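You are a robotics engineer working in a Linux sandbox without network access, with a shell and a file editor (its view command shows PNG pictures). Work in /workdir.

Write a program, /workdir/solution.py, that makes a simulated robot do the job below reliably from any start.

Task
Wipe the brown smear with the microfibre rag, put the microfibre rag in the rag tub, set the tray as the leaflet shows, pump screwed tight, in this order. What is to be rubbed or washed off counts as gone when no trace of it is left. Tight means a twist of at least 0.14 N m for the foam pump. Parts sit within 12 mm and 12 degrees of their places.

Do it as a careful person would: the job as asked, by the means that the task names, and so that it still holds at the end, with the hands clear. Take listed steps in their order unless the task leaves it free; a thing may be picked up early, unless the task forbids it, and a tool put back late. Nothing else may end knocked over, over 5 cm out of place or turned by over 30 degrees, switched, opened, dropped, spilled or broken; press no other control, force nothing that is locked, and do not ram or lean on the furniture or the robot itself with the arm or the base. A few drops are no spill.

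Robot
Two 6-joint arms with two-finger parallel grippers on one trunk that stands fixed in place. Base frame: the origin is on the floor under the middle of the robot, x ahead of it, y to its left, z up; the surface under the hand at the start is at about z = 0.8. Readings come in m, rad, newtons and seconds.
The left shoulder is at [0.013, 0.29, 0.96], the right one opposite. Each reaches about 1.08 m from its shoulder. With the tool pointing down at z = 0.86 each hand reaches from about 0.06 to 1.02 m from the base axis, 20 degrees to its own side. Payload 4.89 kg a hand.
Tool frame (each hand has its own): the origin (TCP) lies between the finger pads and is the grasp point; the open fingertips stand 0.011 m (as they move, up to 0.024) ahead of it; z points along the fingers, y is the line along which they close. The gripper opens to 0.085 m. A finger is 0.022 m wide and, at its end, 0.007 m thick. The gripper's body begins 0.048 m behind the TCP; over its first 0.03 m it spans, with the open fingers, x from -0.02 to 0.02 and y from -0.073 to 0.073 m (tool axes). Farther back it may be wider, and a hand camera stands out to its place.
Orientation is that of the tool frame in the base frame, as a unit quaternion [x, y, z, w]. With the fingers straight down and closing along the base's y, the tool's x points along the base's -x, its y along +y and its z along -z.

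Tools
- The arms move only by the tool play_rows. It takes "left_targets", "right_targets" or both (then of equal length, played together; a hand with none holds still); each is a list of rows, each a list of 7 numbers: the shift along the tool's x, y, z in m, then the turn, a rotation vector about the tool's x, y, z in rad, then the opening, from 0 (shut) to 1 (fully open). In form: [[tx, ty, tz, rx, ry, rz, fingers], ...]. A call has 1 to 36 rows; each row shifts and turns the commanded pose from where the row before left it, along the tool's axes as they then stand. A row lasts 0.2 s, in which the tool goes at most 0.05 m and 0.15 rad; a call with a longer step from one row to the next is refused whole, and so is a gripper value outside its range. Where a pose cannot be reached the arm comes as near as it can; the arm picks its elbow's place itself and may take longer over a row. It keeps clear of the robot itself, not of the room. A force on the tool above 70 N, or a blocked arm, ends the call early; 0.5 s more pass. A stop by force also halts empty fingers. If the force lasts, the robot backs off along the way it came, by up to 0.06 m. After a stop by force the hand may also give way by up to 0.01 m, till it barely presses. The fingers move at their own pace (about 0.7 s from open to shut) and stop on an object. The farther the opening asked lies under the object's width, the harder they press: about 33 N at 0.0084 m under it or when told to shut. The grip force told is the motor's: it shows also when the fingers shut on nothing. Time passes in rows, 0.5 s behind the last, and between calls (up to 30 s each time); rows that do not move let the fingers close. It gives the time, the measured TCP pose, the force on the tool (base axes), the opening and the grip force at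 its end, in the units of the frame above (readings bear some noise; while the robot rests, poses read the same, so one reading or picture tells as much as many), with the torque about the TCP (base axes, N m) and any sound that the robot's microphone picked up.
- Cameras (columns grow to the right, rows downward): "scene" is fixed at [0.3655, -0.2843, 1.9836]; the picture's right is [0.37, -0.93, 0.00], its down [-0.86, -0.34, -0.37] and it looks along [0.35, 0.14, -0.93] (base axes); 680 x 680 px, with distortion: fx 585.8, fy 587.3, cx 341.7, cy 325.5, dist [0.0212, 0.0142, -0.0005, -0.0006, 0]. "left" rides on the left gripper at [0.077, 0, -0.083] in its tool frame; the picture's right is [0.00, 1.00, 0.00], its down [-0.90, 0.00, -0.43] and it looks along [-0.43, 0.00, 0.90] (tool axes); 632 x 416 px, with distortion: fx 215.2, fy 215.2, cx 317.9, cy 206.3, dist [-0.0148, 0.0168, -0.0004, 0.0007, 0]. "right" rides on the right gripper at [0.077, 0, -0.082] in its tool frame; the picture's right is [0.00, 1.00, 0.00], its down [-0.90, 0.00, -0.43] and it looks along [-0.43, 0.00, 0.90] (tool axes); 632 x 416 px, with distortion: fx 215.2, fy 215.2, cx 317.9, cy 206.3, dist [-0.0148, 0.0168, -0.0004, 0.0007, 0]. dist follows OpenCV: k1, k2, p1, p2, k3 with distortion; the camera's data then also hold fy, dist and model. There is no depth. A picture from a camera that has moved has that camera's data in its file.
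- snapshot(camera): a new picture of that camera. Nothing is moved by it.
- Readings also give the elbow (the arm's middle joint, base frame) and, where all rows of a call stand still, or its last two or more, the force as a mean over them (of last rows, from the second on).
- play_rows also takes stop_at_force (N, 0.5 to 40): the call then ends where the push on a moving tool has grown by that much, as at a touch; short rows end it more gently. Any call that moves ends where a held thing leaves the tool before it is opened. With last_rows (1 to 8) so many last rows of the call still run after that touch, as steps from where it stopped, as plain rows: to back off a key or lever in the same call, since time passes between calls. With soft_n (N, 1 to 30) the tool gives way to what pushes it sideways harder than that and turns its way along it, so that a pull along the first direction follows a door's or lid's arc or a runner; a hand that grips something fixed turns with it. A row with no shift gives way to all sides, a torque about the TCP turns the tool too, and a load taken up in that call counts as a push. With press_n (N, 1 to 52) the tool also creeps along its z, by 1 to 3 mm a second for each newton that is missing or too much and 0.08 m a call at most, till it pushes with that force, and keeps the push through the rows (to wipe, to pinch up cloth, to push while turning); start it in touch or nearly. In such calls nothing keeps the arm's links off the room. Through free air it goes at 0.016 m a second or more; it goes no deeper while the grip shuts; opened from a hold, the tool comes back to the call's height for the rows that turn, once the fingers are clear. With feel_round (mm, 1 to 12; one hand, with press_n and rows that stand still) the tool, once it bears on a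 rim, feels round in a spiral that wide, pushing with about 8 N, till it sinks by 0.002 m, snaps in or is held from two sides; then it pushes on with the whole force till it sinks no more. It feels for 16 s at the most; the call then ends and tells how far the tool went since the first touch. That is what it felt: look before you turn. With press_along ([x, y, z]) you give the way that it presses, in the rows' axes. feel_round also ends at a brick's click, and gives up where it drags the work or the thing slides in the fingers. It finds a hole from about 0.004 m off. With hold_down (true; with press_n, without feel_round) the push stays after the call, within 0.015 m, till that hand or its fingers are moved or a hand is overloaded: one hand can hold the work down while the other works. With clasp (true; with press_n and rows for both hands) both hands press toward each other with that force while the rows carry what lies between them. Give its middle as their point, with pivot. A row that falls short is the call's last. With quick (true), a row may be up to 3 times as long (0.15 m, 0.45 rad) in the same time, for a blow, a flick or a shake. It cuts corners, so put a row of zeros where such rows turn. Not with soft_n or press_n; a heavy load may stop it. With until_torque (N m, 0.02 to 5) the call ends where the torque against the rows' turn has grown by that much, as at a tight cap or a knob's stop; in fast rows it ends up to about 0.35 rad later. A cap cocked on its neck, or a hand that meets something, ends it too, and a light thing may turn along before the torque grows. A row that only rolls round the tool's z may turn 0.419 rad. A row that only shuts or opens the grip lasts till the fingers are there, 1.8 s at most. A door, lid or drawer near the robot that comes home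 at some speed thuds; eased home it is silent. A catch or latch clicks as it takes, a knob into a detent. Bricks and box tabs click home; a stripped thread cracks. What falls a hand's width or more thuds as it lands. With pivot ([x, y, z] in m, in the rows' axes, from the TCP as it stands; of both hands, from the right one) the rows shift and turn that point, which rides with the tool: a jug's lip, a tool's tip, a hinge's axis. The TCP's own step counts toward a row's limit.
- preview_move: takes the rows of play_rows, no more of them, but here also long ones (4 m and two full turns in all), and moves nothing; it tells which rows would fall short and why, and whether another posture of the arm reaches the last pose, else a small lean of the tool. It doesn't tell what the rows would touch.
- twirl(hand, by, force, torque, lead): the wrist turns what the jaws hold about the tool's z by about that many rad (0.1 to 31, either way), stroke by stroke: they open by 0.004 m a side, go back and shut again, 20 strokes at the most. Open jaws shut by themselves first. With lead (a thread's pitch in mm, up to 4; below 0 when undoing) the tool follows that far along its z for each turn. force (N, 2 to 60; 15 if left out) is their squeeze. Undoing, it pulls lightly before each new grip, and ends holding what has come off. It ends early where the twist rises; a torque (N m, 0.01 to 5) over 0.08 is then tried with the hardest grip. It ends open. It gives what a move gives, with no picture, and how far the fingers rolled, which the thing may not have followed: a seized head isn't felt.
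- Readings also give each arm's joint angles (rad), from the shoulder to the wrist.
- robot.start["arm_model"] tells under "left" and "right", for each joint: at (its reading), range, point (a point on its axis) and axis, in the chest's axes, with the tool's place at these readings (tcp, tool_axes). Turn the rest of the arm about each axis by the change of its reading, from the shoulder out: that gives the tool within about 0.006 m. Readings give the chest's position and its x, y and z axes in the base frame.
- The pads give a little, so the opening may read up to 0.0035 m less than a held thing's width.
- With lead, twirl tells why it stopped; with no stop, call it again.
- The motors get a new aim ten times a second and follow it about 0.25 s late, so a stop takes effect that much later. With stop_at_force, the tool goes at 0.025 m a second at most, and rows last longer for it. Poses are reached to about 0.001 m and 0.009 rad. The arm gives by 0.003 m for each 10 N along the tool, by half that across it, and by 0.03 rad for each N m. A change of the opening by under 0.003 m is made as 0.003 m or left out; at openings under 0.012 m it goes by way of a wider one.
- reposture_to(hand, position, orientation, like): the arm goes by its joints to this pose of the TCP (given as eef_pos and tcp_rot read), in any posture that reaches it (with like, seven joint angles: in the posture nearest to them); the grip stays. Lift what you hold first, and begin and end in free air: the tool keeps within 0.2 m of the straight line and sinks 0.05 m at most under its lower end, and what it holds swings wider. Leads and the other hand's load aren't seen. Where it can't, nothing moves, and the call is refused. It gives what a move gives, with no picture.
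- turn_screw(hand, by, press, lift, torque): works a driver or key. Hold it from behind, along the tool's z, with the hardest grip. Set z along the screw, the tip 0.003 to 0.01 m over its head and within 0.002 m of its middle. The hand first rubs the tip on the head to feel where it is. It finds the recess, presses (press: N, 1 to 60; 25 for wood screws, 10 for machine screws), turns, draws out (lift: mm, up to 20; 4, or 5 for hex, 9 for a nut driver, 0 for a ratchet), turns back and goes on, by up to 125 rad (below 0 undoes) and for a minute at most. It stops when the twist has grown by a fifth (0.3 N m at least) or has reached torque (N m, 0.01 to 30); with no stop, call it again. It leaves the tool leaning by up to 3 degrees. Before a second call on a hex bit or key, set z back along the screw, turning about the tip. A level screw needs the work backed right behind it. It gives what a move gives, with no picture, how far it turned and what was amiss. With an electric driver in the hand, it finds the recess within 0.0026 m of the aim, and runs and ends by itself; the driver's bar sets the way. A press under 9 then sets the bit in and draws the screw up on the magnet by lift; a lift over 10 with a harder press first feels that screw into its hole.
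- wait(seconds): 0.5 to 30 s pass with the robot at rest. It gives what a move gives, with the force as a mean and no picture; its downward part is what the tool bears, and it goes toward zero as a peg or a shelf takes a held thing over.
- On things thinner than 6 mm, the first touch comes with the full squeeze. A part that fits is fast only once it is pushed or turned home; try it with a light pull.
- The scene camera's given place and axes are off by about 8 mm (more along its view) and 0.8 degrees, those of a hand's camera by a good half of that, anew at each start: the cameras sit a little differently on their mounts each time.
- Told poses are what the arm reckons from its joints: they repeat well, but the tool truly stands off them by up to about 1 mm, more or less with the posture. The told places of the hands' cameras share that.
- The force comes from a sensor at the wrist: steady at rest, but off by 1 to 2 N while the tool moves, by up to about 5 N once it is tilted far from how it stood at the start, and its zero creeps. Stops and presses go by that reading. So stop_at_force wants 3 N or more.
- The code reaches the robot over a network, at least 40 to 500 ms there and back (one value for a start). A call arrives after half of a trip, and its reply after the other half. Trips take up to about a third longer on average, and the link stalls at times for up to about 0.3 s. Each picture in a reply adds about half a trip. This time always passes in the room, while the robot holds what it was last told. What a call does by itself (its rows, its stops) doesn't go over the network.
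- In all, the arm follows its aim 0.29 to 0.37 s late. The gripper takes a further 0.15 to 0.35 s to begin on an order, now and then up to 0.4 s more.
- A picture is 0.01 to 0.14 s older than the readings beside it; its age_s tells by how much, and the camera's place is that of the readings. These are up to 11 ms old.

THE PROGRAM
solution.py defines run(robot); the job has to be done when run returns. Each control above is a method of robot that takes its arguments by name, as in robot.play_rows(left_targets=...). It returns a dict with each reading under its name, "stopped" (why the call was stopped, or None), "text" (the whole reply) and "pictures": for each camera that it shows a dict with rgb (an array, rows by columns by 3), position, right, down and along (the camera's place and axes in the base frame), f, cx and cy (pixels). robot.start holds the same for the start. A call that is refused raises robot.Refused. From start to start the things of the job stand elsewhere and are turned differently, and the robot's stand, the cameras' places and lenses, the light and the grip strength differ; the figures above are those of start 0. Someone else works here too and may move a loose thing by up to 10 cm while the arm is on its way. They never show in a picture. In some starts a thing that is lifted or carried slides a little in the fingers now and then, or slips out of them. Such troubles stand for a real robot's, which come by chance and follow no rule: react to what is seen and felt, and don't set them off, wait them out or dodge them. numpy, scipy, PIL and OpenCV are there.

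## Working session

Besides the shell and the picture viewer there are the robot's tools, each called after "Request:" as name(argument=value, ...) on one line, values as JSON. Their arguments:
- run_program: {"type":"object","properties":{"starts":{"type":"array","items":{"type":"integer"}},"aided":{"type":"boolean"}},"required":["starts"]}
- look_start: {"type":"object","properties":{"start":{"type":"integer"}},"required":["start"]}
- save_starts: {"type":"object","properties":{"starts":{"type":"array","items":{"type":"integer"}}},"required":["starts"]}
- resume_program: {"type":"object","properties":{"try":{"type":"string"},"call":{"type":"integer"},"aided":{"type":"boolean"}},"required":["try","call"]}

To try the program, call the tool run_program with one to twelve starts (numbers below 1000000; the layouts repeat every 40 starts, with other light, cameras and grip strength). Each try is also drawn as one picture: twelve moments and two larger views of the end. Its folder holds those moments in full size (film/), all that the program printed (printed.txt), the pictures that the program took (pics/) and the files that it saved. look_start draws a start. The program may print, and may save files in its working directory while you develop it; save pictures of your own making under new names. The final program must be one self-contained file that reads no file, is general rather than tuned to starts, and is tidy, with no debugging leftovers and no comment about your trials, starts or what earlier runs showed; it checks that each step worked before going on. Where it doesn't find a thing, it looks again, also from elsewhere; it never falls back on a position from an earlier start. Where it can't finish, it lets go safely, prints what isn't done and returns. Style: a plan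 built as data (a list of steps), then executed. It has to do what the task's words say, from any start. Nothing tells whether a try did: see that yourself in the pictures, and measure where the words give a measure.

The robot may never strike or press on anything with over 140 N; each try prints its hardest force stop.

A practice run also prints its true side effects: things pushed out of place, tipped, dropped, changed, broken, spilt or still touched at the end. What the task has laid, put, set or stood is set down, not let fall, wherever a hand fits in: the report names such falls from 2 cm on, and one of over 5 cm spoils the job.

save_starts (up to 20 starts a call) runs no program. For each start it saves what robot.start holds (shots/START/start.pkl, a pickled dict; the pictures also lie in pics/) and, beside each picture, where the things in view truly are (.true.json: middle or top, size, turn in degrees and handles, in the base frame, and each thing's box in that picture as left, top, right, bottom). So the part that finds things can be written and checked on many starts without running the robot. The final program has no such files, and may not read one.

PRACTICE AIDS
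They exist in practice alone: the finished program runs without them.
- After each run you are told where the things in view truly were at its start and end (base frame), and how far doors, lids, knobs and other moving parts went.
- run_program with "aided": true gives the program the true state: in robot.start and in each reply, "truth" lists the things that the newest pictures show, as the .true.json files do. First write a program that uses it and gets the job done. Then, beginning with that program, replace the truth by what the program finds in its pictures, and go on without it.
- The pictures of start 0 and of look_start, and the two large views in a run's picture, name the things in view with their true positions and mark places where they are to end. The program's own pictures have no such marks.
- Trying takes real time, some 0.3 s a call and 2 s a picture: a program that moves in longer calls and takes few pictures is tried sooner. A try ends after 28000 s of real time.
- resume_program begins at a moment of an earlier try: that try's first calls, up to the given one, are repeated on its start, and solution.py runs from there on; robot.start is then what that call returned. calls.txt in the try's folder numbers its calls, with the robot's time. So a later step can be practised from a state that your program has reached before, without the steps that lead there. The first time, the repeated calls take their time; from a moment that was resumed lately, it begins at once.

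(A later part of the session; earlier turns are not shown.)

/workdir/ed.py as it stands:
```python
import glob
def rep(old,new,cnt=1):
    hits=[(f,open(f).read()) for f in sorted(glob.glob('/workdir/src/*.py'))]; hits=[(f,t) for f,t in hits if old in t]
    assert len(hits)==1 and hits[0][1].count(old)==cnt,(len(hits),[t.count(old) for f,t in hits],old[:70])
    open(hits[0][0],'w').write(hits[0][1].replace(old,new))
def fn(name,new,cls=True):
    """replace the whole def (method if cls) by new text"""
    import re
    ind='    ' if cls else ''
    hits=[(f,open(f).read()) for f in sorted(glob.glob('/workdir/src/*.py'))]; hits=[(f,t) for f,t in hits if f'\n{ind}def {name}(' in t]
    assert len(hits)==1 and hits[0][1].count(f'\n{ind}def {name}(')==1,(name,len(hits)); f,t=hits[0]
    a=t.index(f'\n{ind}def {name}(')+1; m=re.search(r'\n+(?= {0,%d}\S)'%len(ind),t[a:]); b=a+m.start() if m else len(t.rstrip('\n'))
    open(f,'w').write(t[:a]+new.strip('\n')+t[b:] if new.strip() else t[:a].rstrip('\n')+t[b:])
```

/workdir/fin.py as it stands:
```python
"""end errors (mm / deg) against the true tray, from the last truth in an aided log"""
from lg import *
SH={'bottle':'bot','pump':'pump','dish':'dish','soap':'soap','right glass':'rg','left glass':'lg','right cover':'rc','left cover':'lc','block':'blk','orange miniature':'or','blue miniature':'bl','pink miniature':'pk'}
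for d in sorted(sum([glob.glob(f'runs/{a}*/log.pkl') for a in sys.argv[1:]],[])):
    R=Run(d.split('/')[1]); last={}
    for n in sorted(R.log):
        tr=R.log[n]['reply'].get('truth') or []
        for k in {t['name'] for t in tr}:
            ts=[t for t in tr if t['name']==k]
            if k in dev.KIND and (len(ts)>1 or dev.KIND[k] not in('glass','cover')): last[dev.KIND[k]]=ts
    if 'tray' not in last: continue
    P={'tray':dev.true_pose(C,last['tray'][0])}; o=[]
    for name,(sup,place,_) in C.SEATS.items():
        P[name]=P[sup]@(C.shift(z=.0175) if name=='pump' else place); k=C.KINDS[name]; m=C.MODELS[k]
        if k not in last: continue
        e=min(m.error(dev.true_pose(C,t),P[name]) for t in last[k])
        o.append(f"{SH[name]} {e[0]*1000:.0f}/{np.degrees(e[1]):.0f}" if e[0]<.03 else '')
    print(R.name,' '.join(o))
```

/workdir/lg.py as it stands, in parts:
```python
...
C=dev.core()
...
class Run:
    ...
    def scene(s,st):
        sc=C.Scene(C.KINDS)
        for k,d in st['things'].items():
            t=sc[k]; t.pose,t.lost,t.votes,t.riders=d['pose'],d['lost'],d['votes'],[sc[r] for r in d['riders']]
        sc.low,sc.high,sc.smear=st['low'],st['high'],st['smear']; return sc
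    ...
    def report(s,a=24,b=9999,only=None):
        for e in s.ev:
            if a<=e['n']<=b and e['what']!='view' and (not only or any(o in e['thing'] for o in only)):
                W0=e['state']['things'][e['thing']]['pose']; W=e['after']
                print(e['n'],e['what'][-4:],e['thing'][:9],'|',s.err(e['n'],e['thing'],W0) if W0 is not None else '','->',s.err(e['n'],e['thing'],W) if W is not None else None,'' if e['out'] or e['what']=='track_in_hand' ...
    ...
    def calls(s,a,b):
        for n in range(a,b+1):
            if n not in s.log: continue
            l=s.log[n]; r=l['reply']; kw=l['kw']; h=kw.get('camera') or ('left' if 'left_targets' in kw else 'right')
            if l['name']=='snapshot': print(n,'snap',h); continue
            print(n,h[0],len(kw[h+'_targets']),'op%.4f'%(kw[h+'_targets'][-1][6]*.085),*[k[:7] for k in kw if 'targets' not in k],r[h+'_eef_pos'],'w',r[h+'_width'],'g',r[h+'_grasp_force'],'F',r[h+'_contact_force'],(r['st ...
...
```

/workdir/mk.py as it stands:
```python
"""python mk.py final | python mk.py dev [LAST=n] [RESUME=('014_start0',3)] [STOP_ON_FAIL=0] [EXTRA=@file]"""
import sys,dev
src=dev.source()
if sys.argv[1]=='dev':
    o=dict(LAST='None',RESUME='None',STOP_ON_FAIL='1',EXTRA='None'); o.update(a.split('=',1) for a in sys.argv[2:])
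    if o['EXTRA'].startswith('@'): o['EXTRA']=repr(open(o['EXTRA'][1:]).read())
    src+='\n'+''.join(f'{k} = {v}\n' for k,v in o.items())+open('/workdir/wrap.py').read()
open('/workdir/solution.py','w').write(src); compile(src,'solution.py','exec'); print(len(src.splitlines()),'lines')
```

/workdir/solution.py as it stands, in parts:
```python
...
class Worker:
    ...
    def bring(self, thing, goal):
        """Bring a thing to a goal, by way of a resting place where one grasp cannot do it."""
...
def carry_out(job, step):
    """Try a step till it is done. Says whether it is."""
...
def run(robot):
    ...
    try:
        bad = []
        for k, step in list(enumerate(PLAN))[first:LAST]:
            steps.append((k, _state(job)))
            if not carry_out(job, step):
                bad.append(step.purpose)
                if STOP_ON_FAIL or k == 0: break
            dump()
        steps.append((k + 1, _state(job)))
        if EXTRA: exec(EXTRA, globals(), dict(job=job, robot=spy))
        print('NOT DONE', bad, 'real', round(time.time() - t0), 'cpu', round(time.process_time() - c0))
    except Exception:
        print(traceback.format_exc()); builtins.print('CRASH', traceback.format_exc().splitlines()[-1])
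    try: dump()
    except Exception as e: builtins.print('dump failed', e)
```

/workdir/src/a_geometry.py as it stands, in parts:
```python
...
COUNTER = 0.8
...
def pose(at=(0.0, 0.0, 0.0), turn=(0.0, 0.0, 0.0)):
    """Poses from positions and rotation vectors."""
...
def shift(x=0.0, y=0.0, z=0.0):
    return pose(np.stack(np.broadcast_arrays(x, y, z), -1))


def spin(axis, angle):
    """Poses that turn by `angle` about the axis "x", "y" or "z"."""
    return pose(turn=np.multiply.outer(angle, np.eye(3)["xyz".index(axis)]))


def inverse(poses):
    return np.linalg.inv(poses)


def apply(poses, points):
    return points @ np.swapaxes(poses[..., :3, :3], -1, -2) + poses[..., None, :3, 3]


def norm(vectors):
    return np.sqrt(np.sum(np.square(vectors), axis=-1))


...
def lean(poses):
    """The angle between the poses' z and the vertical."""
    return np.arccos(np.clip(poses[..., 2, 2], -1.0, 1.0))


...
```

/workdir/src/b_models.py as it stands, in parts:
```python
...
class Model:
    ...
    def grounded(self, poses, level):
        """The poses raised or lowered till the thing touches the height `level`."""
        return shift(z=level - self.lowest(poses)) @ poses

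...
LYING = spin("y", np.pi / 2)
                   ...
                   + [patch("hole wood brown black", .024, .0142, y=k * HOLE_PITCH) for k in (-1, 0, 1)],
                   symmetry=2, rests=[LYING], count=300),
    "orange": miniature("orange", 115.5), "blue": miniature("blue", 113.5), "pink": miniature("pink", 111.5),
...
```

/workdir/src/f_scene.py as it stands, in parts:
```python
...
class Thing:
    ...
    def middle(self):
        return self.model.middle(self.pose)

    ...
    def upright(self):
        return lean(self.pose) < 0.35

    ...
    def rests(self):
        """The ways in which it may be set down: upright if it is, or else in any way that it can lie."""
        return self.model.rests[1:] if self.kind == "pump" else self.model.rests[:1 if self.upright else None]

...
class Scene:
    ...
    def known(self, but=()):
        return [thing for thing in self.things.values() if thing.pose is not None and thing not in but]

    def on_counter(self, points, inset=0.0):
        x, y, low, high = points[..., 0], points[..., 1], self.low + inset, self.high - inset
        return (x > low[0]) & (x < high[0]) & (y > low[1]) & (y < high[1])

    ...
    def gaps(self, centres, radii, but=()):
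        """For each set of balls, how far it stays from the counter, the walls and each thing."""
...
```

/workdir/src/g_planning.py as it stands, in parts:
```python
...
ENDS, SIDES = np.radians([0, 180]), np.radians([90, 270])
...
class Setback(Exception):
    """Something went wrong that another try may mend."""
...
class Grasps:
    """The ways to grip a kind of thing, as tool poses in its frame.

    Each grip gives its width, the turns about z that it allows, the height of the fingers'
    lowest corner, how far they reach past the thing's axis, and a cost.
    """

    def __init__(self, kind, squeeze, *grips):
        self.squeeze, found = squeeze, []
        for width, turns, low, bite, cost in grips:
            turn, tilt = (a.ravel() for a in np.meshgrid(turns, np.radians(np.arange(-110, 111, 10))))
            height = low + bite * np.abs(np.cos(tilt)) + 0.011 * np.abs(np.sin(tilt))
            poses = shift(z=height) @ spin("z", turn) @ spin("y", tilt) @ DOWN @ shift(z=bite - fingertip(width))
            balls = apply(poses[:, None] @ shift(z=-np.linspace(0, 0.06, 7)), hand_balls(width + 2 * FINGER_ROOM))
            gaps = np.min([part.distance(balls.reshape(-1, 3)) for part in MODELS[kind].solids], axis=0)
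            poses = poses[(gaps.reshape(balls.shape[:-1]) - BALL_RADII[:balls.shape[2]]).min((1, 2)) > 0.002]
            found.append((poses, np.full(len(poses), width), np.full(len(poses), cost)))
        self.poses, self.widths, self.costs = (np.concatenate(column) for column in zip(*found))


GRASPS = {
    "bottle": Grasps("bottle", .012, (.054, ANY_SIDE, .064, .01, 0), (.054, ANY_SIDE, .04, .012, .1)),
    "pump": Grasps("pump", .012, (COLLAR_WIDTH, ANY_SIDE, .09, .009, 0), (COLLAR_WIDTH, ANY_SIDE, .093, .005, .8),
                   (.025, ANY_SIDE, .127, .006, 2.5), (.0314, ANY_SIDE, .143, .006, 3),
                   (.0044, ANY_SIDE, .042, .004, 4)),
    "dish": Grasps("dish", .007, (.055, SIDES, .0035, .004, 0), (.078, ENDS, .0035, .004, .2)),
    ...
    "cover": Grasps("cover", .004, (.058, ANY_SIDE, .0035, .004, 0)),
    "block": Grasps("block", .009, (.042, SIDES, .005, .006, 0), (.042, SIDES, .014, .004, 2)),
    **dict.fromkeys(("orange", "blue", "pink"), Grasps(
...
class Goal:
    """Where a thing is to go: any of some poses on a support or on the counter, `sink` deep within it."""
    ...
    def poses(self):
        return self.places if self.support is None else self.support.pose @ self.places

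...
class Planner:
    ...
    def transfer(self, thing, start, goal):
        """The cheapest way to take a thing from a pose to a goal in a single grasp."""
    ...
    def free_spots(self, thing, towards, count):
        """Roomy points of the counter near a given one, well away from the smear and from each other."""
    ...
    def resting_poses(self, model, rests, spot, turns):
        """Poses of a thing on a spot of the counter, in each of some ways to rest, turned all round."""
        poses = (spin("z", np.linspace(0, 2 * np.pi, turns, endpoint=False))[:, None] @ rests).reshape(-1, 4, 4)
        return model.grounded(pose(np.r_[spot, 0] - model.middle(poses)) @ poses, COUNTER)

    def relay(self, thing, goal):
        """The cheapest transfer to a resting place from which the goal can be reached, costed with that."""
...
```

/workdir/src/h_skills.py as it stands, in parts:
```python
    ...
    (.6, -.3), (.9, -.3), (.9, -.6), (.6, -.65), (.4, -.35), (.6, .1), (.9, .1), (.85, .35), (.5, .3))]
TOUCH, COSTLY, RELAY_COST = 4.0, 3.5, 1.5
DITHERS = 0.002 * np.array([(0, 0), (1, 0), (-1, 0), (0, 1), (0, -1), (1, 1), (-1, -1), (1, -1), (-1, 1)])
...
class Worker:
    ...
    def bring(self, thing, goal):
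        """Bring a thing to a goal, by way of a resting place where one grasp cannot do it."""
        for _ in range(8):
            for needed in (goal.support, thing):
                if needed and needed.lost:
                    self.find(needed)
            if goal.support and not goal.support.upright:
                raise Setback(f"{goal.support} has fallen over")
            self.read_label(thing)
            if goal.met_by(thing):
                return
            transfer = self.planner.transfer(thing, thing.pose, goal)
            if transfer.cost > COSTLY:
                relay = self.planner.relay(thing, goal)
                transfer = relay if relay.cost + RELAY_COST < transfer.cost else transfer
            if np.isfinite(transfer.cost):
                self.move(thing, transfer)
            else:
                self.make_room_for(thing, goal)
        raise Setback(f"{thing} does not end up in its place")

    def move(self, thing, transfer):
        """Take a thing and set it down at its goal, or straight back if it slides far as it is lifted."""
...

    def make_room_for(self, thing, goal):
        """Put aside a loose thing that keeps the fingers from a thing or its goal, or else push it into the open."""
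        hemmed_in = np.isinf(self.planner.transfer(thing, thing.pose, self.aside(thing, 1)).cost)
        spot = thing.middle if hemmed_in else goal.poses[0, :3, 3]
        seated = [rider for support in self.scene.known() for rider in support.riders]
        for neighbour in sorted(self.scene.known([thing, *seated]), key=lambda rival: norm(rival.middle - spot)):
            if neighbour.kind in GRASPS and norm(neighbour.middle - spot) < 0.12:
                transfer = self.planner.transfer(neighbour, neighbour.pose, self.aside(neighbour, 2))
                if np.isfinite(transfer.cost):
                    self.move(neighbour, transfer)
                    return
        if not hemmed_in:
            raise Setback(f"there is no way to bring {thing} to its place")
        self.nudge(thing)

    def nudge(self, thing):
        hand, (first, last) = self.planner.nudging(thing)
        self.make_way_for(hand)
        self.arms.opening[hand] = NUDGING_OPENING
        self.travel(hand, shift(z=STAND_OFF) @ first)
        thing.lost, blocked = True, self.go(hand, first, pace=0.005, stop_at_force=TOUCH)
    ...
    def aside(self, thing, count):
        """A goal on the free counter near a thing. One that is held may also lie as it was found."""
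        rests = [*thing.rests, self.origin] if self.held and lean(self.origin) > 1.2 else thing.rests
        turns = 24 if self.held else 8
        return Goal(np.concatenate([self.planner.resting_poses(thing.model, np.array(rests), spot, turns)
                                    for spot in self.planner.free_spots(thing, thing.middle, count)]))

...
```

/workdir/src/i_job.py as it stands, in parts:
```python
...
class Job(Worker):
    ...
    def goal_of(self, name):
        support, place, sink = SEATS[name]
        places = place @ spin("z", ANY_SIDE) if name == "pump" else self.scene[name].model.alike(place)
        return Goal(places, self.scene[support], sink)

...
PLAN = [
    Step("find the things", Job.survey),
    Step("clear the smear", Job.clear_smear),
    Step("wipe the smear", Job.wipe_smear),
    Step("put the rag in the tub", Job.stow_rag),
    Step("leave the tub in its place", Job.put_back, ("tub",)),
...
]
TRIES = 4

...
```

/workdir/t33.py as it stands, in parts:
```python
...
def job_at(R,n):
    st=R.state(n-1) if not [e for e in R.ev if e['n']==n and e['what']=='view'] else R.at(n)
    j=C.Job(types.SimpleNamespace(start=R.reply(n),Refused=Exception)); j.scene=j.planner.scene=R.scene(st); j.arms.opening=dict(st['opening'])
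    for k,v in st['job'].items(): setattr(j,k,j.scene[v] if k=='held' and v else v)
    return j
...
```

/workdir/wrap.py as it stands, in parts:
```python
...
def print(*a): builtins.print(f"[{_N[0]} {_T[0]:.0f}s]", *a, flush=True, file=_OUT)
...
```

```bash
cd /workdir; export OMP_NUM_THREADS=1; cat > e1.py <<'EOF'
from ed import *
rep("""symmetry=2, rests=[LYING], count=300),""","""symmetry=2, rests=[LYING, spin("x", np.pi / 2)], count=300),""")
rep("""    Each grip gives its width, the turns about z that it allows, the height of the fingers'
    lowest corner, how far they reach past the thing's axis, and a cost.
""","""    Each grip gives its width, the turns about z that it allows, the height of the fingers'
    lowest corner, how far they reach past the thing's axis, and a cost. It may add the pose
    in which the thing is taken to lie for these figures, if that is not upright.
""")
rep("""        for width, turns, low, bite, cost in grips:""","""        for width, turns, low, bite, cost, *lying in grips:""")
rep("""            balls = apply(poses[:, None] @ shift(z=-np.linspace(0, 0.06, 7))""","""            poses = inverse(lying[0]) @ poses if lying else poses
            balls = apply(poses[:, None] @ shift(z=-np.linspace(0, 0.06, 7))""")
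rep("""(.042, SIDES, .014, .004, 2)),""","""(.042, SIDES, .014, .004, 2),
                    (.024, SIDES, .019, .006, 2, shift(-.012, 0, .021) @ LYING)),""")
EOF
python e1.py; cat > t59.py <<'EOF'
from t33 import *
import time
G=C.GRASPS['block']
for w,c in sorted(set(zip(G.widths,G.costs))):
    P=G.poses[(G.widths==w)&(G.costs==c)]; print(w,c,len(P),sorted(set(np.degrees(np.arcsin(P[:,1,2])).round().astype(int).tolist())), P[0,:3,1].round(1))
rng=np.random.default_rng(0)
for name in ('046_start1421','036_start1225','046_start1409','046_start1400'):
    R=Run(name); steps=dict(R.d['steps']); k=17
    print(C.PLAN[k].purpose)
    n=steps[k]['n']+1; j=job_at(R,n); j.scene=j.planner.scene=sc=R.scene(steps[k]); t=sc['block']; tray=sc['tray']; g=j.goal_of('block'); P=j.planner
    tot=0
    while tot<6:
        if name.endswith('1421') and tot==0: W=R.d['end']['things']['block']['pose']
        else:
            r=.3*np.sqrt(rng.random()); a=rng.uniform(0,6.28); spot=tray.middle[:2]+r*np.array([np.cos(a),np.sin(a)])
            W=C.spin('z',rng.uniform(0,6.28))@t.model.rests[1]; W=C.pose(np.r_[spot,0]-t.model.middle(W))@W; W=t.model.grounded(W,C.COUNTER+.0045*(r<.14))
            if sc.gaps(C.apply(W,np.vstack([t.model.corners,t.model.points])),0.,[t]).min()<-1e-4 or not sc.on_counter(spot,.05): continue
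        tot+=1; t.pose=W; t.lost=False; t0=time.time()
        rel=P.relay(t,g); o=f'{t.middle.round(2)} relay {rel.cost:.1f}'
        if np.isfinite(rel.cost): o+=f' w {rel.width} to lean {np.degrees(C.lean(rel.goal.poses[0])):.0f} z {t.model.middle(rel.goal.poses[0])[2]:.3f}'
        up=C.Goal(P.resting_poses(t.model,t.model.rests[:1],next(P.free_spots(t,t.middle,1)),8)); r2=P.relay(t,up)
        print(o,'| via upright %.1f'%r2.cost,'| aside %.1f'%P.transfer(t,W,j.aside(t,1)).cost,'%.1fs'%(time.time()-t0))
EOF
python t59.py
```

```text
0.024 2 26 [-60, -50, -40, -30, -20, -10, 0, 10, 20, 30, 40, 50, 60] [-0.  0. -1.]
0.042 0 26 [-60, -50, -40, -30, -20, -10, 0, 10, 20, 30, 40, 50, 60] [-1.  0.  0.]
0.042 2 30 [-70, -60, -50, -40, -30, -20, -10, 0, 10, 20, 30, 40, 50, 60, 70] [-1.  0.  0.]
put the orange miniature in its place
[ 0.62 -0.42  0.82] relay 6.4 w 0.024 to lean 90 z 0.862 | via upright 6.2 | aside 2.2 1.6s
[0.63 0.13 0.82] relay 6.5 w 0.024 to lean 90 z 0.862 | via upright 6.2 | aside 2.2 1.6s
[ 0.63 -0.34  0.82] relay 6.4 w 0.024 to lean 90 z 0.862 | via upright 6.2 | aside 2.8 1.6s
[0.49 0.05 0.82] relay 6.4 w 0.024 to lean 90 z 0.862 | via upright 6.2 | aside 2.1 1.8s
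[ 0.55 -0.38  0.82] relay 6.4 w 0.024 to lean 90 z 0.862 | via upright 6.2 | aside 2.2 1.7s
[0.47 0.05 0.82] relay 6.3 w 0.024 to lean 90 z 0.862 | via upright 6.2 | aside 2.1 2.8s
put the orange miniature in its place
[ 0.51 -0.16  0.82] relay 6.4 w 0.024 to lean 90 z 0.862 | via upright 6.2 | aside 2.2 1.6s
[0.64 0.08 0.82] relay 6.4 w 0.024 to lean 90 z 0.862 | via upright 6.3 | aside 2.2 1.7s
[0.8  0.16 0.82] relay 8.2 w 0.024 to lean 90 z 0.862 | via upright inf | aside 2.2 0.6s
[0.79 0.15 0.82] relay 6.5 w 0.024 to lean 90 z 0.862 | via upright 6.2 | aside 2.2 1.4s
[0.69 0.1  0.82] relay 7.0 w 0.024 to lean 90 z 0.862 | via upright 6.8 | aside 2.2 1.3s
[ 0.95 -0.17  0.82] relay inf | via upright inf | aside inf 0.5s
put the orange miniature in its place
[ 0.32 -0.03  0.82] relay 6.4 w 0.024 to lean 90 z 0.862 | via upright 6.2 | aside 2.2 1.5s
[ 0.58 -0.29  0.82] relay 6.5 w 0.024 to lean 90 z 0.862 | via upright 6.4 | aside 2.3 1.3s
[0.82 0.09 0.82] relay inf | via upright inf | aside 2.2 0.5s
[ 0.33 -0.07  0.82] relay inf | via upright inf | aside 2.2 0.7s
[ 0.84 -0.23  0.82] relay inf | via upright inf | aside 3.0 0.7s
[ 0.4  -0.02  0.82] relay 6.4 w 0.024 to lean 90 z 0.862 | via upright 6.2 | aside 2.2 1.7s
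put the orange miniature in its place
[ 0.44 -0.17  0.82] relay 6.3 w 0.024 to lean 90 z 0.862 | via upright 6.2 | aside 2.1 1.8s
[ 0.54 -0.08  0.82] relay inf | via upright inf | aside inf 0.8s
[0.69 0.07 0.82] relay 6.3 w 0.024 to lean 90 z 0.862 | via upright 6.2 | aside 2.2 1.7s
[0.74 0.13 0.82] relay 6.3 w 0.024 to lean 90 z 0.862 | via upright 6.2 | aside 2.2 1.7s
[ 0.45 -0.25  0.82] relay 6.5 w 0.024 to lean 90 z 0.862 | via upright 6.3 | aside 2.1 1.3s
[0.5  0.06 0.82] relay 6.3 w 0.024 to lean 90 z 0.862 | via upright 6.2 | aside 2.1 1.9s
```

```bash
cd /workdir; export OMP_NUM_THREADS=1; cat > e1.py <<'EOF'
from ed import *
fn('make_room_for','''
    def make_room_for(self, thing, goal):
        """Put aside a loose thing that keeps the fingers from a thing or its goal, or else get it into the open."""
        into_open = self.planner.transfer(thing, thing.pose, self.aside(thing, 2, thing.middle.clip(*HANDY)))
        hemmed_in = np.isinf(into_open.cost)
        spot = thing.middle if hemmed_in else goal.poses[0, :3, 3]
        seated = [rider for support in self.scene.known() for rider in support.riders]
        for neighbour in sorted(self.scene.known([thing, *seated]), key=lambda rival: norm(rival.middle - spot)):
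            if neighbour.kind in GRASPS and norm(neighbour.middle - spot) < 0.12:
                transfer = self.planner.transfer(neighbour, neighbour.pose, self.aside(neighbour, 2))
                if np.isfinite(transfer.cost):
                    self.move(neighbour, transfer)
                    return
        if hemmed_in:
            self.nudge(thing)
        elif not thing.upright:
            self.move(thing, into_open)
        else:
            raise Setback(f"there is no way to bring {thing} to its place")
''')
fn('aside','''
    def aside(self, thing, count, towards=None):
        """A goal on the free counter near a thing or a point. A held thing may also lie as it was found."""
        rests = [*thing.rests, self.origin] if self.held and lean(self.origin) > 1.2 else thing.rests
        spots = self.planner.free_spots(thing, thing.middle if towards is None else towards, count)
        return Goal(np.concatenate([self.planner.resting_poses(thing.model, np.array(rests), spot, 24 if self.held else 8)
                                    for spot in spots]))
''')
rep("""TOUCH, COSTLY, RELAY_COST""","""HANDY = (0.5, -0.4, COUNTER), (0.62, 0.25, COUNTER)
TOUCH, COSTLY, RELAY_COST""")
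EOF
python e1.py; python mk.py dev STOP_ON_FAIL=0 "RESUME=('046_start1421',16)"; python lint.py
```

```text
2384 lines
unused def run
unused def run
long 11 199
```

Request:
resume_program(try="046_start1421", call=272, aided=true)

```text
start 1421: the program ran to its end; ended at 815 s after 96 calls; force stops 0; side effects: none; picture: runs/047_start1421/film.png
truly, at the start (base frame, m): microfibre rag middle [0.659, -0.11, 0.807], its own corners [[0.553, -0.074, 0.805], [0.55, -0.087, 0.808], [0.745, -0.051, 0.807], [0.75, -0.049, 0.805]], 53% lying open; brown smear middle [0.578, 0.185, 0.8], turned -90.0 degrees; tub top [0.552, 0.368, 0.804], turned -124.0 degrees; guest tray middle [0.663, -0.11, 0.812], turned -89.0 degrees; foam wash bottle middle [0.789, -0.526, 0.862], turned -12.0 degrees; miniature block middle [0.59, -0.418, 0.812], turned -62.0 degrees; body lotion miniature middle [0.674, -0.305, 0.841], turned -48.0 degrees; mouth rinse miniature middle [0.682, -0.396, 0.841], turned -161.0 degrees; face gel miniature middle [0.562, -0.318, 0.841], turned 178.0 degrees; tooth glass middle [0.729, 0.117, 0.843], turned -40.0 degrees; glass cover middle [0.852, 0.166, 0.808], turned -73.0 degrees; tooth glass middle [0.765, 0.259, 0.843], turned 57.0 degrees; glass cover middle [0.539, 0.141, 0.808], turned -137.0 degrees; china dish middle [0.568, -0.58, 0.808], turned 161.0 degrees; guest soap middle [0.371, -0.436, 0.811], turned -176.0 degrees; foam pump middle [0.807, -0.329, 0.819], turned 135.0 degrees
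truly, at the end (base frame, m): microfibre rag middle [0.552, 0.368, 0.816], its own corners [[0.542, 0.316, 0.805], [0.555, 0.311, 0.805], [0.467, 0.397, 0.807], [0.5, 0.388, 0.806]], 36% lying open; guest tray middle [0.663, -0.11, 0.812], turned -89.0 degrees; foam wash bottle middle [0.745, -0.112, 0.866], turned -91.0 degrees; miniature block middle [0.584, -0.113, 0.816], turned -89.0 degrees; body lotion miniature middle [0.583, -0.074, 0.85], turned -87.0 degrees; mouth rinse miniature middle [0.583, -0.113, 0.85], turned -88.0 degrees; face gel miniature middle [0.585, -0.154, 0.85], turned -89.0 degrees; tooth glass middle [0.684, -0.2, 0.847], turned -53.0 degrees; glass cover middle [0.683, -0.201, 0.884], turned -101.0 degrees; tooth glass middle [0.68, -0.021, 0.847], turned 41.0 degrees; glass cover middle [0.68, -0.021, 0.884], turned -151.0 degrees; china dish middle [0.664, -0.11, 0.812], turned -89.0 degrees; guest soap middle [0.664, -0.111, 0.819], turned -89.0 degrees; foam pump middle [0.738, -0.112, 0.904], turned -93.0 degrees; rag tub middle [0.558, 0.375, 0.822], turned -124.0 degrees
```

```bash
cd /workdir; export OMP_NUM_THREADS=1; cat runs/047_start1421/out.txt; python fin.py 047; awk 'length>120' solution.py | head
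```

```text
[275 638s] take block right cost 0.23 w 0.042 tilt 0 roll 0.8 to the tray
[281 650s] STOPPED stopped in row 5 (right hand): the held thing left the tool; the commanded pose is now the measured one
[281 650s] setback (put the block in its place): the block has slipped out of the fingers
[283 653s] the block is 0.094 m from where it was
[289 666s] take block right cost 0.15 w 0.042 tilt 0 roll 0.7 to the tray
[295 679s] STOPPED stopped in row 8 (right hand): the held thing left the tool; the commanded pose is now the measured one
[295 679s] setback (put the block in its place): the block has slipped out of the fingers
[297 681s] the block is 0.097 m from where it was
[303 699s] take block right cost 1.80 w 0.042 tilt 30 roll -2.0 to the tray
[315 718s] done: put the block in its place
[319 726s] take orange miniature right cost 0.12 w 0.027 tilt 0 roll -1.0 to the block
[331 748s] done: put the orange miniature in its place
[335 754s] take blue miniature right cost 0.08 w 0.027 tilt 0 roll -0.5 to the block
[347 776s] done: put the blue miniature in its place
[351 782s] take pink miniature right cost 0.11 w 0.027 tilt 0 roll -0.1 to the block
[363 804s] done: put the pink miniature in its place
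[367 811s] done: check the tray
[368 815s] done: clear the hands
[368 815s] NOT DONE [] real 164 cpu 17
047_start1421 bot 4/2 pump 4/4 dish 1/0 soap 1/0 rg 2/0 lg 1/0 rc 3/0 lc 1/0 blk 2/0 or 3/2 bl 2/1 pk 3/0
        return Goal(np.concatenate([self.planner.resting_poses(thing.model, np.array(rests), spot, 24 if self.held else 8)
                             cam={h: {k: v for k, v in c.items() if k != 'rgb'} for h, c in (o.get('pictures') or {}).items()}))
    return dict(n=_N[0], things={k: dict(pose=t.pose, lost=t.lost, riders=[r.name for r in t.riders], votes=t.votes) for k, t in sc.things.items()},
                cams={h: dict(mount=c.mount, told_mount=c.told_mount, counter_colour=c.counter_colour) for h, c in job.arms.cameras.items()},
                job={k: (v.name if isinstance(v, Thing) else copy.deepcopy(v)) for k, v in vars(job).items() if k not in ('arms', 'scene', 'planner')})
        _EV.append(dict(what=name, n=_N[0], thing=thing.name, state=before, after=thing.pose, out=out, votes=thing.votes)); return out
    print(f"take {thing.name} {tr.hand} cost {tr.cost:.2f} w {tr.width} tilt {np.degrees(lean(t @ DOWN)):.0f} roll {Posture(tr.hand, t).roll:.1f} to {tr.goal.support}"); return _take(self, thing, tr)
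    else: _LOG.append(dict(n=0, name='start', kw={}, reply={k: v for k, v in robot.start.items() if k != 'pictures'}, cam={}))
        old = pickle.load(open(f'/workdir/runs/{RESUME[0]}/log.pkl', 'rb')); first = RESUME[1]; st = dict(old['steps'])[first]
            l = [l for l in old['log'] if h in l['cam']][0]; r = [k for k in old['log'] if k['n'] == l['n'] - 1][0]['reply']
```

View /workdir/runs/047_start1421/film.png

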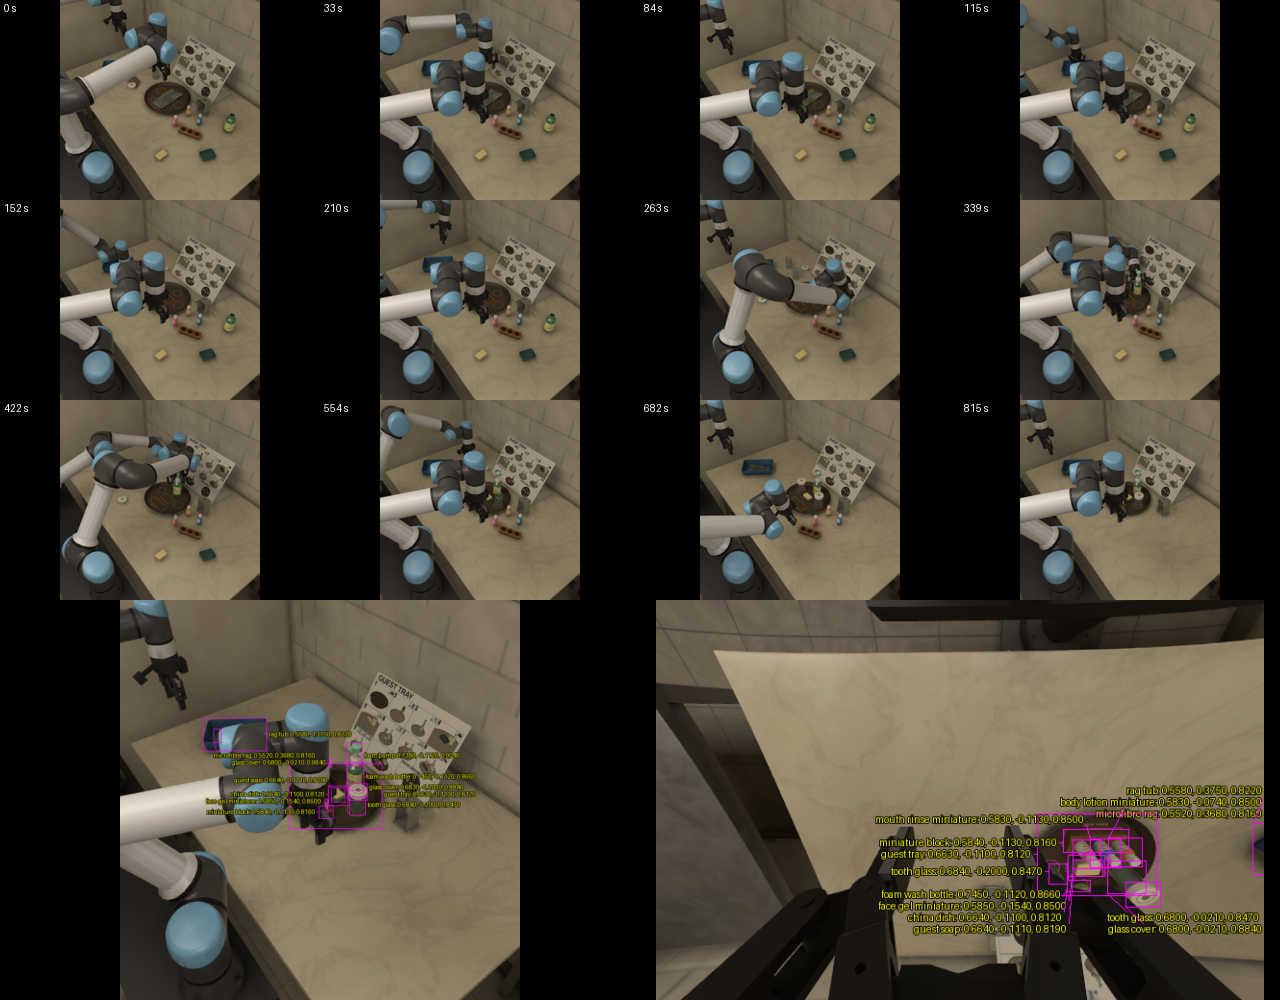

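```bash
cd /workdir; export OMP_NUM_THREADS=1; cat > e1.py <<'EOF'
from ed import *
rep("""        return Goal(np.concatenate([self.planner.resting_poses(thing.model, np.array(rests), spot, 24 if self.held else 8)
                                    for spot in spots]))""","""        turns = 24 if self.held else 8
        return Goal(np.concatenate([self.planner.resting_poses(thing.model, np.array(rests), spot, turns)
                                    for spot in spots]))""")
rep("TRIES = 4","TRIES = 6")
EOF
python e1.py; python mk.py dev STOP_ON_FAIL=0 "RESUME=('046_start1421',17)"
```

```text
2385 lines
```

Request:
resume_program(try="046_start1421", call=315, aided=true)

```text
start 1421: the program ran to its end; ended at 1484 s after 306 calls; force stops 1, the hardest at 74 N; side effects: none; picture: runs/048_start1421/film.png
truly, at the start (base frame, m): microfibre rag middle [0.659, -0.11, 0.807], its own corners [[0.553, -0.074, 0.805], [0.55, -0.087, 0.808], [0.745, -0.051, 0.807], [0.75, -0.049, 0.805]], 53% lying open; brown smear middle [0.578, 0.185, 0.8], turned -90.0 degrees; tub top [0.552, 0.368, 0.804], turned -124.0 degrees; guest tray middle [0.663, -0.11, 0.812], turned -89.0 degrees; foam wash bottle middle [0.789, -0.526, 0.862], turned -12.0 degrees; miniature block middle [0.59, -0.418, 0.812], turned -62.0 degrees; body lotion miniature middle [0.674, -0.305, 0.841], turned -48.0 degrees; mouth rinse miniature middle [0.682, -0.396, 0.841], turned -161.0 degrees; face gel miniature middle [0.562, -0.318, 0.841], turned 178.0 degrees; tooth glass middle [0.729, 0.117, 0.843], turned -40.0 degrees; glass cover middle [0.852, 0.166, 0.808], turned -73.0 degrees; tooth glass middle [0.765, 0.259, 0.843], turned 57.0 degrees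; glass cover middle [0.539, 0.141, 0.808], turned -137.0 degrees; china dish middle [0.568, -0.58, 0.808], turned 161.0 degrees; guest soap middle [0.371, -0.436, 0.811], turned -176.0 degrees; foam pump middle [0.807, -0.329, 0.819], turned 135.0 degrees
truly, at the end (base frame, m): microfibre rag middle [0.552, 0.368, 0.816], its own corners [[0.542, 0.316, 0.805], [0.555, 0.311, 0.805], [0.467, 0.397, 0.807], [0.5, 0.388, 0.806]], 36% lying open; tub top [0.558, 0.375, 0.804], turned -124.0 degrees; guest tray middle [0.625, -0.155, 0.812], turned -85.0 degrees; foam wash bottle middle [0.711, -0.147, 0.866], turned -84.0 degrees; miniature block middle [0.547, -0.164, 0.816], turned 95.0 degrees; body lotion miniature middle [0.544, -0.125, 0.85], turned -84.0 degrees; mouth rinse miniature middle [0.548, -0.164, 0.85], turned -84.0 degrees; face gel miniature middle [0.55, -0.203, 0.85], turned -87.0 degrees; tooth glass middle [0.652, -0.254, 0.847], turned -58.0 degrees; glass cover middle [0.653, -0.255, 0.884], turned -99.0 degrees; tooth glass middle [0.647, -0.055, 0.847], turned 41.0 degrees; glass cover middle [0.647, -0.056, 0.884], turned -150.0 degrees; china dish middle [0.626, -0.159, 0.812], turned -88.0 degrees; guest soap middle [0.63, -0.163, 0.819], turned -88.0 degrees; foam pump middle [0.703, -0.148, 0.904], turned -86.0 degrees; rag tub middle [0.558, 0.375, 0.822], turned -124.0 degrees
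CRASH RuntimeError: too many calls
```

```bash
cd /workdir; export OMP_NUM_THREADS=1; cat runs/048_start1421/out.txt; python fin.py 048
```

```text
[316 708s] setback (put the orange miniature in its place): the right hand did not get where it should (None)
[320 716s] the blue miniature is 0.103 m from where it was
[324 724s] the pink miniature is 0.078 m from where it was
[326 730s] the soap is 0.052 m from where it was
[331 744s] the left cover is 0.093 m from where it was
[333 749s] the right cover is 0.041 m from where it was
[353 802s] the block is 0.015 m from where it was
[353 802s] the left cover is 0.057 m from where it was
[361 829s] the block is 0.017 m from where it was
[372 848s] the soap is 0.047 m from where it was
[372 848s] the right glass is 0.040 m from where it was
[372 848s] the left glass is 0.049 m from where it was
[376 857s] the left cover is 0.035 m from where it was
[385 877s] setback (put the orange miniature in its place): the tray is nowhere to be seen
[391 889s] the dish is 0.029 m from where it was
[391 889s] the soap is 0.029 m from where it was
[393 894s] the tray is 0.022 m from where it was
[393 894s] the soap is 0.019 m from where it was
[413 950s] the right glass is 0.025 m from where it was
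[427 993s] take block right cost 1.33 w 0.042 tilt 28 roll -2.7 to the tray
[444 1028s] the right cover is 0.147 m from where it was
[444 1028s] take orange miniature right cost 0.51 w 0.027 tilt 10 roll -2.3 to the block
[456 1052s] done: put the orange miniature in its place
[460 1059s] take blue miniature right cost 0.09 w 0.027 tilt 0 roll -0.8 to the block
[469 1077s] the bottle is 0.018 m from where it was
[474 1086s] done: put the blue miniature in its place
[478 1094s] the left glass is 0.045 m from where it was
[478 1094s] take pink miniature right cost 0.12 w 0.027 tilt 0 roll -0.0 to the block
[490 1118s] done: put the pink miniature in its place
[492 1121s] the dish is 0.025 m from where it was
[492 1121s] the soap is 0.026 m from where it was
[498 1139s] the left cover is 0.104 m from where it was
[502 1155s] take bottle right cost 3.60 w 0.054 tilt 26 roll 0.2 to the tray
[523 1208s] setback (check the tray): there is no way to grip the right glass
[563 1330s] the soap is 0.012 m from where it was
[590 1398s] setback (check the tray): the right glass is nowhere to be seen
[620 1480s] the right glass is 0.036 m from where it was
[621 1484s] Traceback (most recent call last):
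  File "solution.py", line 2375, in run
    if not carry_out(job, step):
           ~~~~~~~~~^^^^^^^^^^^
  File "solution.py", line 2286, in carry_out
    step.action(job, *step.arguments)
    ~~~~~~~~~~~^^^^^^^^^^^^^^^^^^^^^^
  File "solution.py", line 2244, in check_tray
    self.seat(name)
    ~~~~~~~~~^^^^^^
  File "solution.py", line 2127, in seat
    self.bring(thing, goal)
    ~~~~~~~~~~^^^^^^^^^^^^^
  File "solution.py", line 1770, in bring
    self.find(needed)
    ~~~~~~~~~^^^^^^^^
  File "solution.py", line 1639, in find
    views = [self.inspect(thing.middle, side, 0.5, 0.22, [thing]) for side in np.radians([180, 300, 60])]
             ~~~~~~~~~~~~^^^^^^^^^^^^^^^^^^^^^^^^^^^^^^^^^^^^^^^^
  File "solution.py", line 1631, in inspect
    self.travel(hand, tool)
    ~~~~~~~~~~~^^^^^^^^^^^^
  File "solution.py", line 1613, in travel
    stopped = self.after_move(self.arms.follow(hand, self.planner.route(hand, end, load, carried)))
                              ~~~~~~~~~~~~~~~~^^^^^^^^^^^^^^^^^^^^^^^^^^^^^^^^^^^^^^^^^^^^^^^^^^^^
  File "solution.py", line 865, in follow
    self.readings.update(self.robot.play_rows(**{hand + "_targets": rows[k:k + MOST_ROWS].tolist()}, **options))
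                         ~~~~~~~~~~~~~~~~~~~~^^^^^^^^^^^^^^^^^^^^^^^^^^^^^^^^^^^^^^^^^^^^^^^^^^^^^^^^^^^^^^^^^^
  File "solution.py", line 2318, in g
    if _N[0] > 620: raise RuntimeError('too many calls')
                    ^^^^^^^^^^^^^^^^^^^^^^^^^^^^^^^^^^^^
RuntimeError: too many calls

048_start1421 bot 2/1 pump 2/1 dish 4/3 soap 9/3 rg 12/0 lg 16/0 rc 13/0 lc 15/0 blk 2/0 or 3/1 bl 3/1 pk 1/2
```

```bash
cd /workdir; export OMP_NUM_THREADS=1; sed -n 310,322p runs/046_start1421/calls.txt | cut -c1-160; echo; sed -n 312,322p runs/048_start1421/calls.txt | cut -c1-160; tail -22 runs/046_start1421/out.txt | cut -c1-200; python - <<'EOF'
from lg import *
R=Run('046_start1421'); print([(k,s['n']) for k,s in R.d['steps']][-8:]); R.calls(310,318)
R=Run('048_start1421'); R.calls(314,320); print(R.log[316]['reply']['text'][:900])
EOF
```

```text
310 698.3 s snapshot
311 699.9 s play_rows
312 701.9 s play_rows
313 703.5 s play_rows
314 705.1 s play_rows
315 705.3 s snapshot
316 712.3 s play_rows
317 712.5 s snapshot
318 716.0 s play_rows
319 716.2 s snapshot
320 720.3 s play_rows
321 720.4 s snapshot
322 722.1 s play_rows

312 701.2 s play_rows
313 702.8 s play_rows
314 704.4 s play_rows
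315 704.6 s snapshot
316 708.4 s play_rows
317 711.3 s play_rows
318 711.5 s snapshot
319 715.7 s play_rows
320 715.8 s snapshot
321 720.1 s play_rows
322 720.3 s snapshot
[315 705s] setback (put the block in its place): there is no way to grip the block
[315 705s] setback (put the block in its place): there is no way to grip the block
[315 705s] setback (put the block in its place): there is no way to grip the block
[315 705s] setback (put the orange miniature in its place): there is no way to grip the block
[315 705s] setback (put the orange miniature in its place): there is no way to grip the block
[315 705s] setback (put the orange miniature in its place): there is no way to grip the block
[315 705s] setback (put the orange miniature in its place): there is no way to grip the block
[315 705s] setback (put the blue miniature in its place): there is no way to grip the block
[315 705s] setback (put the blue miniature in its place): there is no way to grip the block
[315 705s] setback (put the blue miniature in its place): there is no way to grip the block
[315 705s] setback (put the blue miniature in its place): there is no way to grip the block
[315 705s] setback (put the pink miniature in its place): there is no way to grip the block
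[315 705s] setback (put the pink miniature in its place): there is no way to grip the block
[315 705s] setback (put the pink miniature in its place): there is no way to grip the block
[315 705s] setback (put the pink miniature in its place): there is no way to grip the block
[321 720s] take bottle right cost 2.83 w 0.054 tilt 40 roll 2.0 to the tray
[334 746s] setback (check the tray): there is no way to grip the block
[338 754s] setback (check the tray): there is no way to grip the block
[342 763s] setback (check the tray): there is no way to grip the block
[346 771s] setback (check the tray): there is no way to grip the block
[347 777s] done: clear the hands
[347 777s] NOT DONE ['put the block in its place', 'put the orange miniature in its place', 'put the blue miniature in its place', 'put the pink miniature in its place', 'check the tray'] real 1263 cp
[(15, 256), (16, 272), (17, 315), (18, 315), (19, 315), (20, 315), (21, 346), (22, 347)]
310 snap right
311 r 3 op0.0180 [0.4858, -0.3054, 0.8736] w 0.0267 g 33.8 F [0.1, -0.7, 0.1] 
312 r 11 op0.0180 stop_at [0.4856, -0.3053, 0.8659] w 0.0267 g 33.6 F [0.0, -0.4, 0.7] stopped in row 6 (right hand): the force on the tool changed by as muc
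313 r 1 op0.0527 [0.4856, -0.3053, 0.8659] w 0.0524 g 0.0 F [0.2, -0.3, 0.2] 
314 r 4 op0.0527 [0.4859, -0.3055, 0.951] w 0.0524 g 0.1 F [0.2, -0.2, -0.3] 
315 snap right
316 r 7 op0.0527 [0.6391, -0.067, 1.0442] w 0.0524 g 0.0 F [-0.2, -0.9, -0.3] 
317 snap right
318 r 10 op0.0527 [0.5865, -0.2428, 0.994] w 0.0524 g 0.0 F [0.3, 3.1, -0.7] 
314 r 4 op0.0527 [0.4859, -0.3055, 0.951] w 0.0524 g 0.1 F [0.2, -0.2, -0.3] 
315 snap right
316 r 9 op0.0500 [0.6879, -0.2838, 0.9499] w 0.05 g 0.0 F [1.2, -2.0, -0.5] 
317 r 5 op0.0500 [0.5923, -0.3569, 0.9092] w 0.05 g 0.1 F [1.0, -0.8, -0.4] 
318 snap right
319 r 11 op0.0500 [0.6087, -0.4176, 0.9556] w 0.05 g 0.0 F [0.4, 0.8, -0.2] 
320 snap right
time: 708.4
left_eef_pos: [0.3309, 0.251, 1.121]
left_tcp_rot: [0.001, 1.0, -0.002, -0.002]
left_contact_force: [-0.4, 0.4, 0.2]
left_ft_torque: [-0.06, -0.05, -0.03]
left_width: 0.0844
left_grasp_force: 0.0
left_joint angles: [0.122, -0.492, 0.0, 1.99, 1.494, 1.566, 0.12]
left_elbow: [-0.1399, 0.4369, 1.335]
right_eef_pos: [0.6879, -0.2838, 0.9499]
right_tcp_rot: [0.704, 0.591, -0.278, 0.279]
right_contact_force: [1.2, -2.0, -0.5]
right_ft_torque: [0.12, 0.1, -0.17]
right_width: 0.05
right_grasp_force: 0.0
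right_joint angles: [0.262, 0.621, 0.0, 1.358, 1.637, 2.32, 2.142]
right_elbow: [0.2968, -0.3488, 1.306]
right joints allow a turn about the tool's z of: [0.873, -5.061]
chest position: [-0.0001, 0.0001, 0.9601]
chest axes: [[1.0, 0.0, 0.0001], [0.0, 1.0, -0.0001], [-0.0001, 0.0001, 1.0]]
stops so far: 1, the hardest at 74 N
```

```bash
cd /workdir; export OMP_NUM_THREADS=1; cat > x3.py <<'EOF'
t = job.scene['block']
spot = next(job.planner.free_spots(t, t.middle, 1))
job.bring(t, Goal(job.planner.resting_poses(t.model, t.model.rests[2:3], spot, 8)))
print('on end', t.middle)
job.bring(t, Goal(job.planner.resting_poses(t.model, t.model.rests[1:2], spot, 8)))
print('on side', t.middle)
t.lost = True
carry_out(job, PLAN[16])
carry_out(job, PLAN[-1])
EOF
python mk.py dev STOP_ON_FAIL=0 LAST=16 "RESUME=('038_start1402',16)" EXTRA=@x3.py; sed -i 's/steps.append((k + 1, _state(job)))/steps.append((99, _state(job)))/' solution.py
```

```text
2385 lines
```

Request:
resume_program(try="038_start1402", call=272, aided=true)

```text
start 1402: the program ran to its end; ended at 726 s after 64 calls; force stops 0; side effects: none; picture: runs/049_start1402/film.png
truly, at the start (base frame, m): microfibre rag middle [0.609, -0.137, 0.807], its own corners [[0.506, -0.094, 0.805], [0.502, -0.106, 0.808], [0.7, -0.083, 0.807], [0.704, -0.082, 0.805]], 54% lying open; brown smear middle [0.628, 0.185, 0.8], turned -90.0 degrees; tub top [0.65, 0.436, 0.804], turned -58.0 degrees; guest tray middle [0.613, -0.137, 0.812], turned -93.0 degrees; foam wash bottle middle [0.828, -0.518, 0.862], turned -109.0 degrees; miniature block middle [0.529, -0.404, 0.812], turned 138.0 degrees; body lotion miniature middle [0.679, -0.619, 0.841], turned 40.0 degrees; mouth rinse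 miniature middle [0.897, -0.574, 0.841], turned -127.0 degrees; face gel miniature middle [0.446, -0.502, 0.841], turned -28.0 degrees; tooth glass middle [0.863, 0.17, 0.843], turned -21.0 degrees; glass cover middle [0.642, 0.154, 0.808], turned 104.0 degrees; tooth glass middle [0.847, 0.282, 0.843], turned -173.0 degrees; glass cover middle [0.7, 0.243, 0.808], turned -5.0 degrees; china dish middle [0.74, -0.493, 0.808], turned 93.0 degrees; guest soap middle [0.888, -0.422, 0.811], turned -54.0 degrees; foam pump middle [0.758, -0.493, 0.819], turned -25.0 degrees
truly, at the end (base frame, m): microfibre rag middle [0.646, 0.446, 0.815], its own corners [[0.621, 0.458, 0.805], [0.599, 0.445, 0.807], [0.632, 0.503, 0.807], [0.638, 0.507, 0.806]], 35% lying open; tub top [0.65, 0.436, 0.804], turned -58.0 degrees; guest tray middle [0.613, -0.137, 0.812], turned -93.0 degrees; foam wash bottle middle [0.697, -0.141, 0.866], turned -91.0 degrees; miniature block middle [0.535, -0.134, 0.816], turned 87.0 degrees; body lotion miniature middle [0.679, -0.619, 0.841], turned 40.0 degrees; mouth rinse miniature middle [0.897, -0.574, 0.841], turned -127.0 degrees; face gel miniature middle [0.446, -0.502, 0.841], turned -28.0 degrees; tooth glass middle [0.635, -0.05, 0.847], turned -37.0 degrees; glass cover middle [0.626, -0.228, 0.884], turned 73.0 degrees; tooth glass middle [0.627, -0.227, 0.847], turned 144.0 degrees; glass cover middle [0.635, -0.05, 0.884], turned -30.0 degrees; china dish middle [0.611, -0.137, 0.812], turned 87.0 degrees; guest soap middle [0.611, -0.138, 0.819], turned -94.0 degrees; foam pump middle [0.69, -0.141, 0.904], turned -90.0 degrees
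```

```bash
cd /workdir; export OMP_NUM_THREADS=1; cut -c1-200 runs/049_start1402/out.txt; python fin.py 049; python -c "
from lg import *
Run('049_start1402').report(272,only=['block'])"
```

```text
[275 615s] take block right cost 2.10 w 0.042 tilt 50 roll 0.2 to None
[287 635s] on end [ 0.58283159 -0.42648549  0.86245605]
[289 643s] take block right cost 4.05 w 0.024 tilt 50 roll -0.6 to None
[301 663s] on side [ 0.58187878 -0.42679893  0.82095605]
[309 679s] take block right cost 6.36 w 0.024 tilt 40 roll -0.3 to None
[323 703s] take block right cost 2.14 w 0.042 tilt 70 roll -0.6 to the tray
[335 722s] done: put the block in its place
[336 726s] done: clear the hands
[336 726s] NOT DONE [] real 120 cpu 12
049_start1402 bot 1/2 pump 0/3 dish 2/0 soap 2/1 rg 1/0 lg 1/0 rc 2/0 lc 1/0 blk 2/0   
275 rack block | -0.6,-0.7,0.0 0d -> -0.1,-0.7,0.0 0d 
280 hand block | 0.1,-0.1,0.6 0d -> -0.2,0.2,-0.3 0d 
282 hand block | -0.7,0.2,0.4 115d lean90/0 -> -0.4,-0.2,0.4 115d lean90/0 
287 rack block | -1.0,-0.0,0.5 90d lean90/0 -> -0.2,-0.5,0.5 90d lean90/0 
289 rack block | -0.2,-0.5,0.5 90d lean90/0 -> -0.5,0.4,0.5 90d lean90/0 
294 hand block | 0.4,1.1,-0.2 93d lean90/0 -> -0.6,0.7,-1.3 93d lean90/0 
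296 hand block | -0.2,1.1,0.1 90d lean90/0 -> -0.1,1.0,0.1 90d lean90/0 
301 rack block | 0.0,1.0,-0.0 90d lean90/0 -> -0.1,0.2,-0.0 90d lean90/0 
303 rack block | -0.1,0.2,-0.0 90d lean90/0 -> -0.4,0.1,-0.0 90d lean90/0 
307 cate block | -0.4,0.1,-0.0 90d lean90/0 -> -0.4,0.2,-0.0 90d lean90/0 
309 rack block | -0.4,0.2,-0.0 90d lean90/0 -> -0.3,0.2,-0.0 90d lean90/0 
314 hand block | -0.1,-0.1,0.9 90d lean90/0 -> 0.1,0.2,0.9 90d lean90/0 
316 hand block | 0.1,0.6,-0.0 102d lean90/0 -> 0.1,0.6,-0.0 102d lean90/0 
321 rack block | 1.0,1.0,0.5 90d lean90/0 -> 0.4,0.5,0.5 90d lean90/0 
323 rack block | 0.4,0.5,0.5 90d lean90/0 -> 0.1,0.3,0.5 90d lean90/0 
328 hand block | -0.3,0.1,-0.2 90d lean90/0 -> -0.4,0.3,-0.2 90d lean90/0 
330 hand block | -0.4,0.6,0.0 0d -> -0.4,0.7,0.0 0d 
335 rack block | -0.9,0.9,-0.0 0d -> -0.6,-0.4,-0.0 0d 
```

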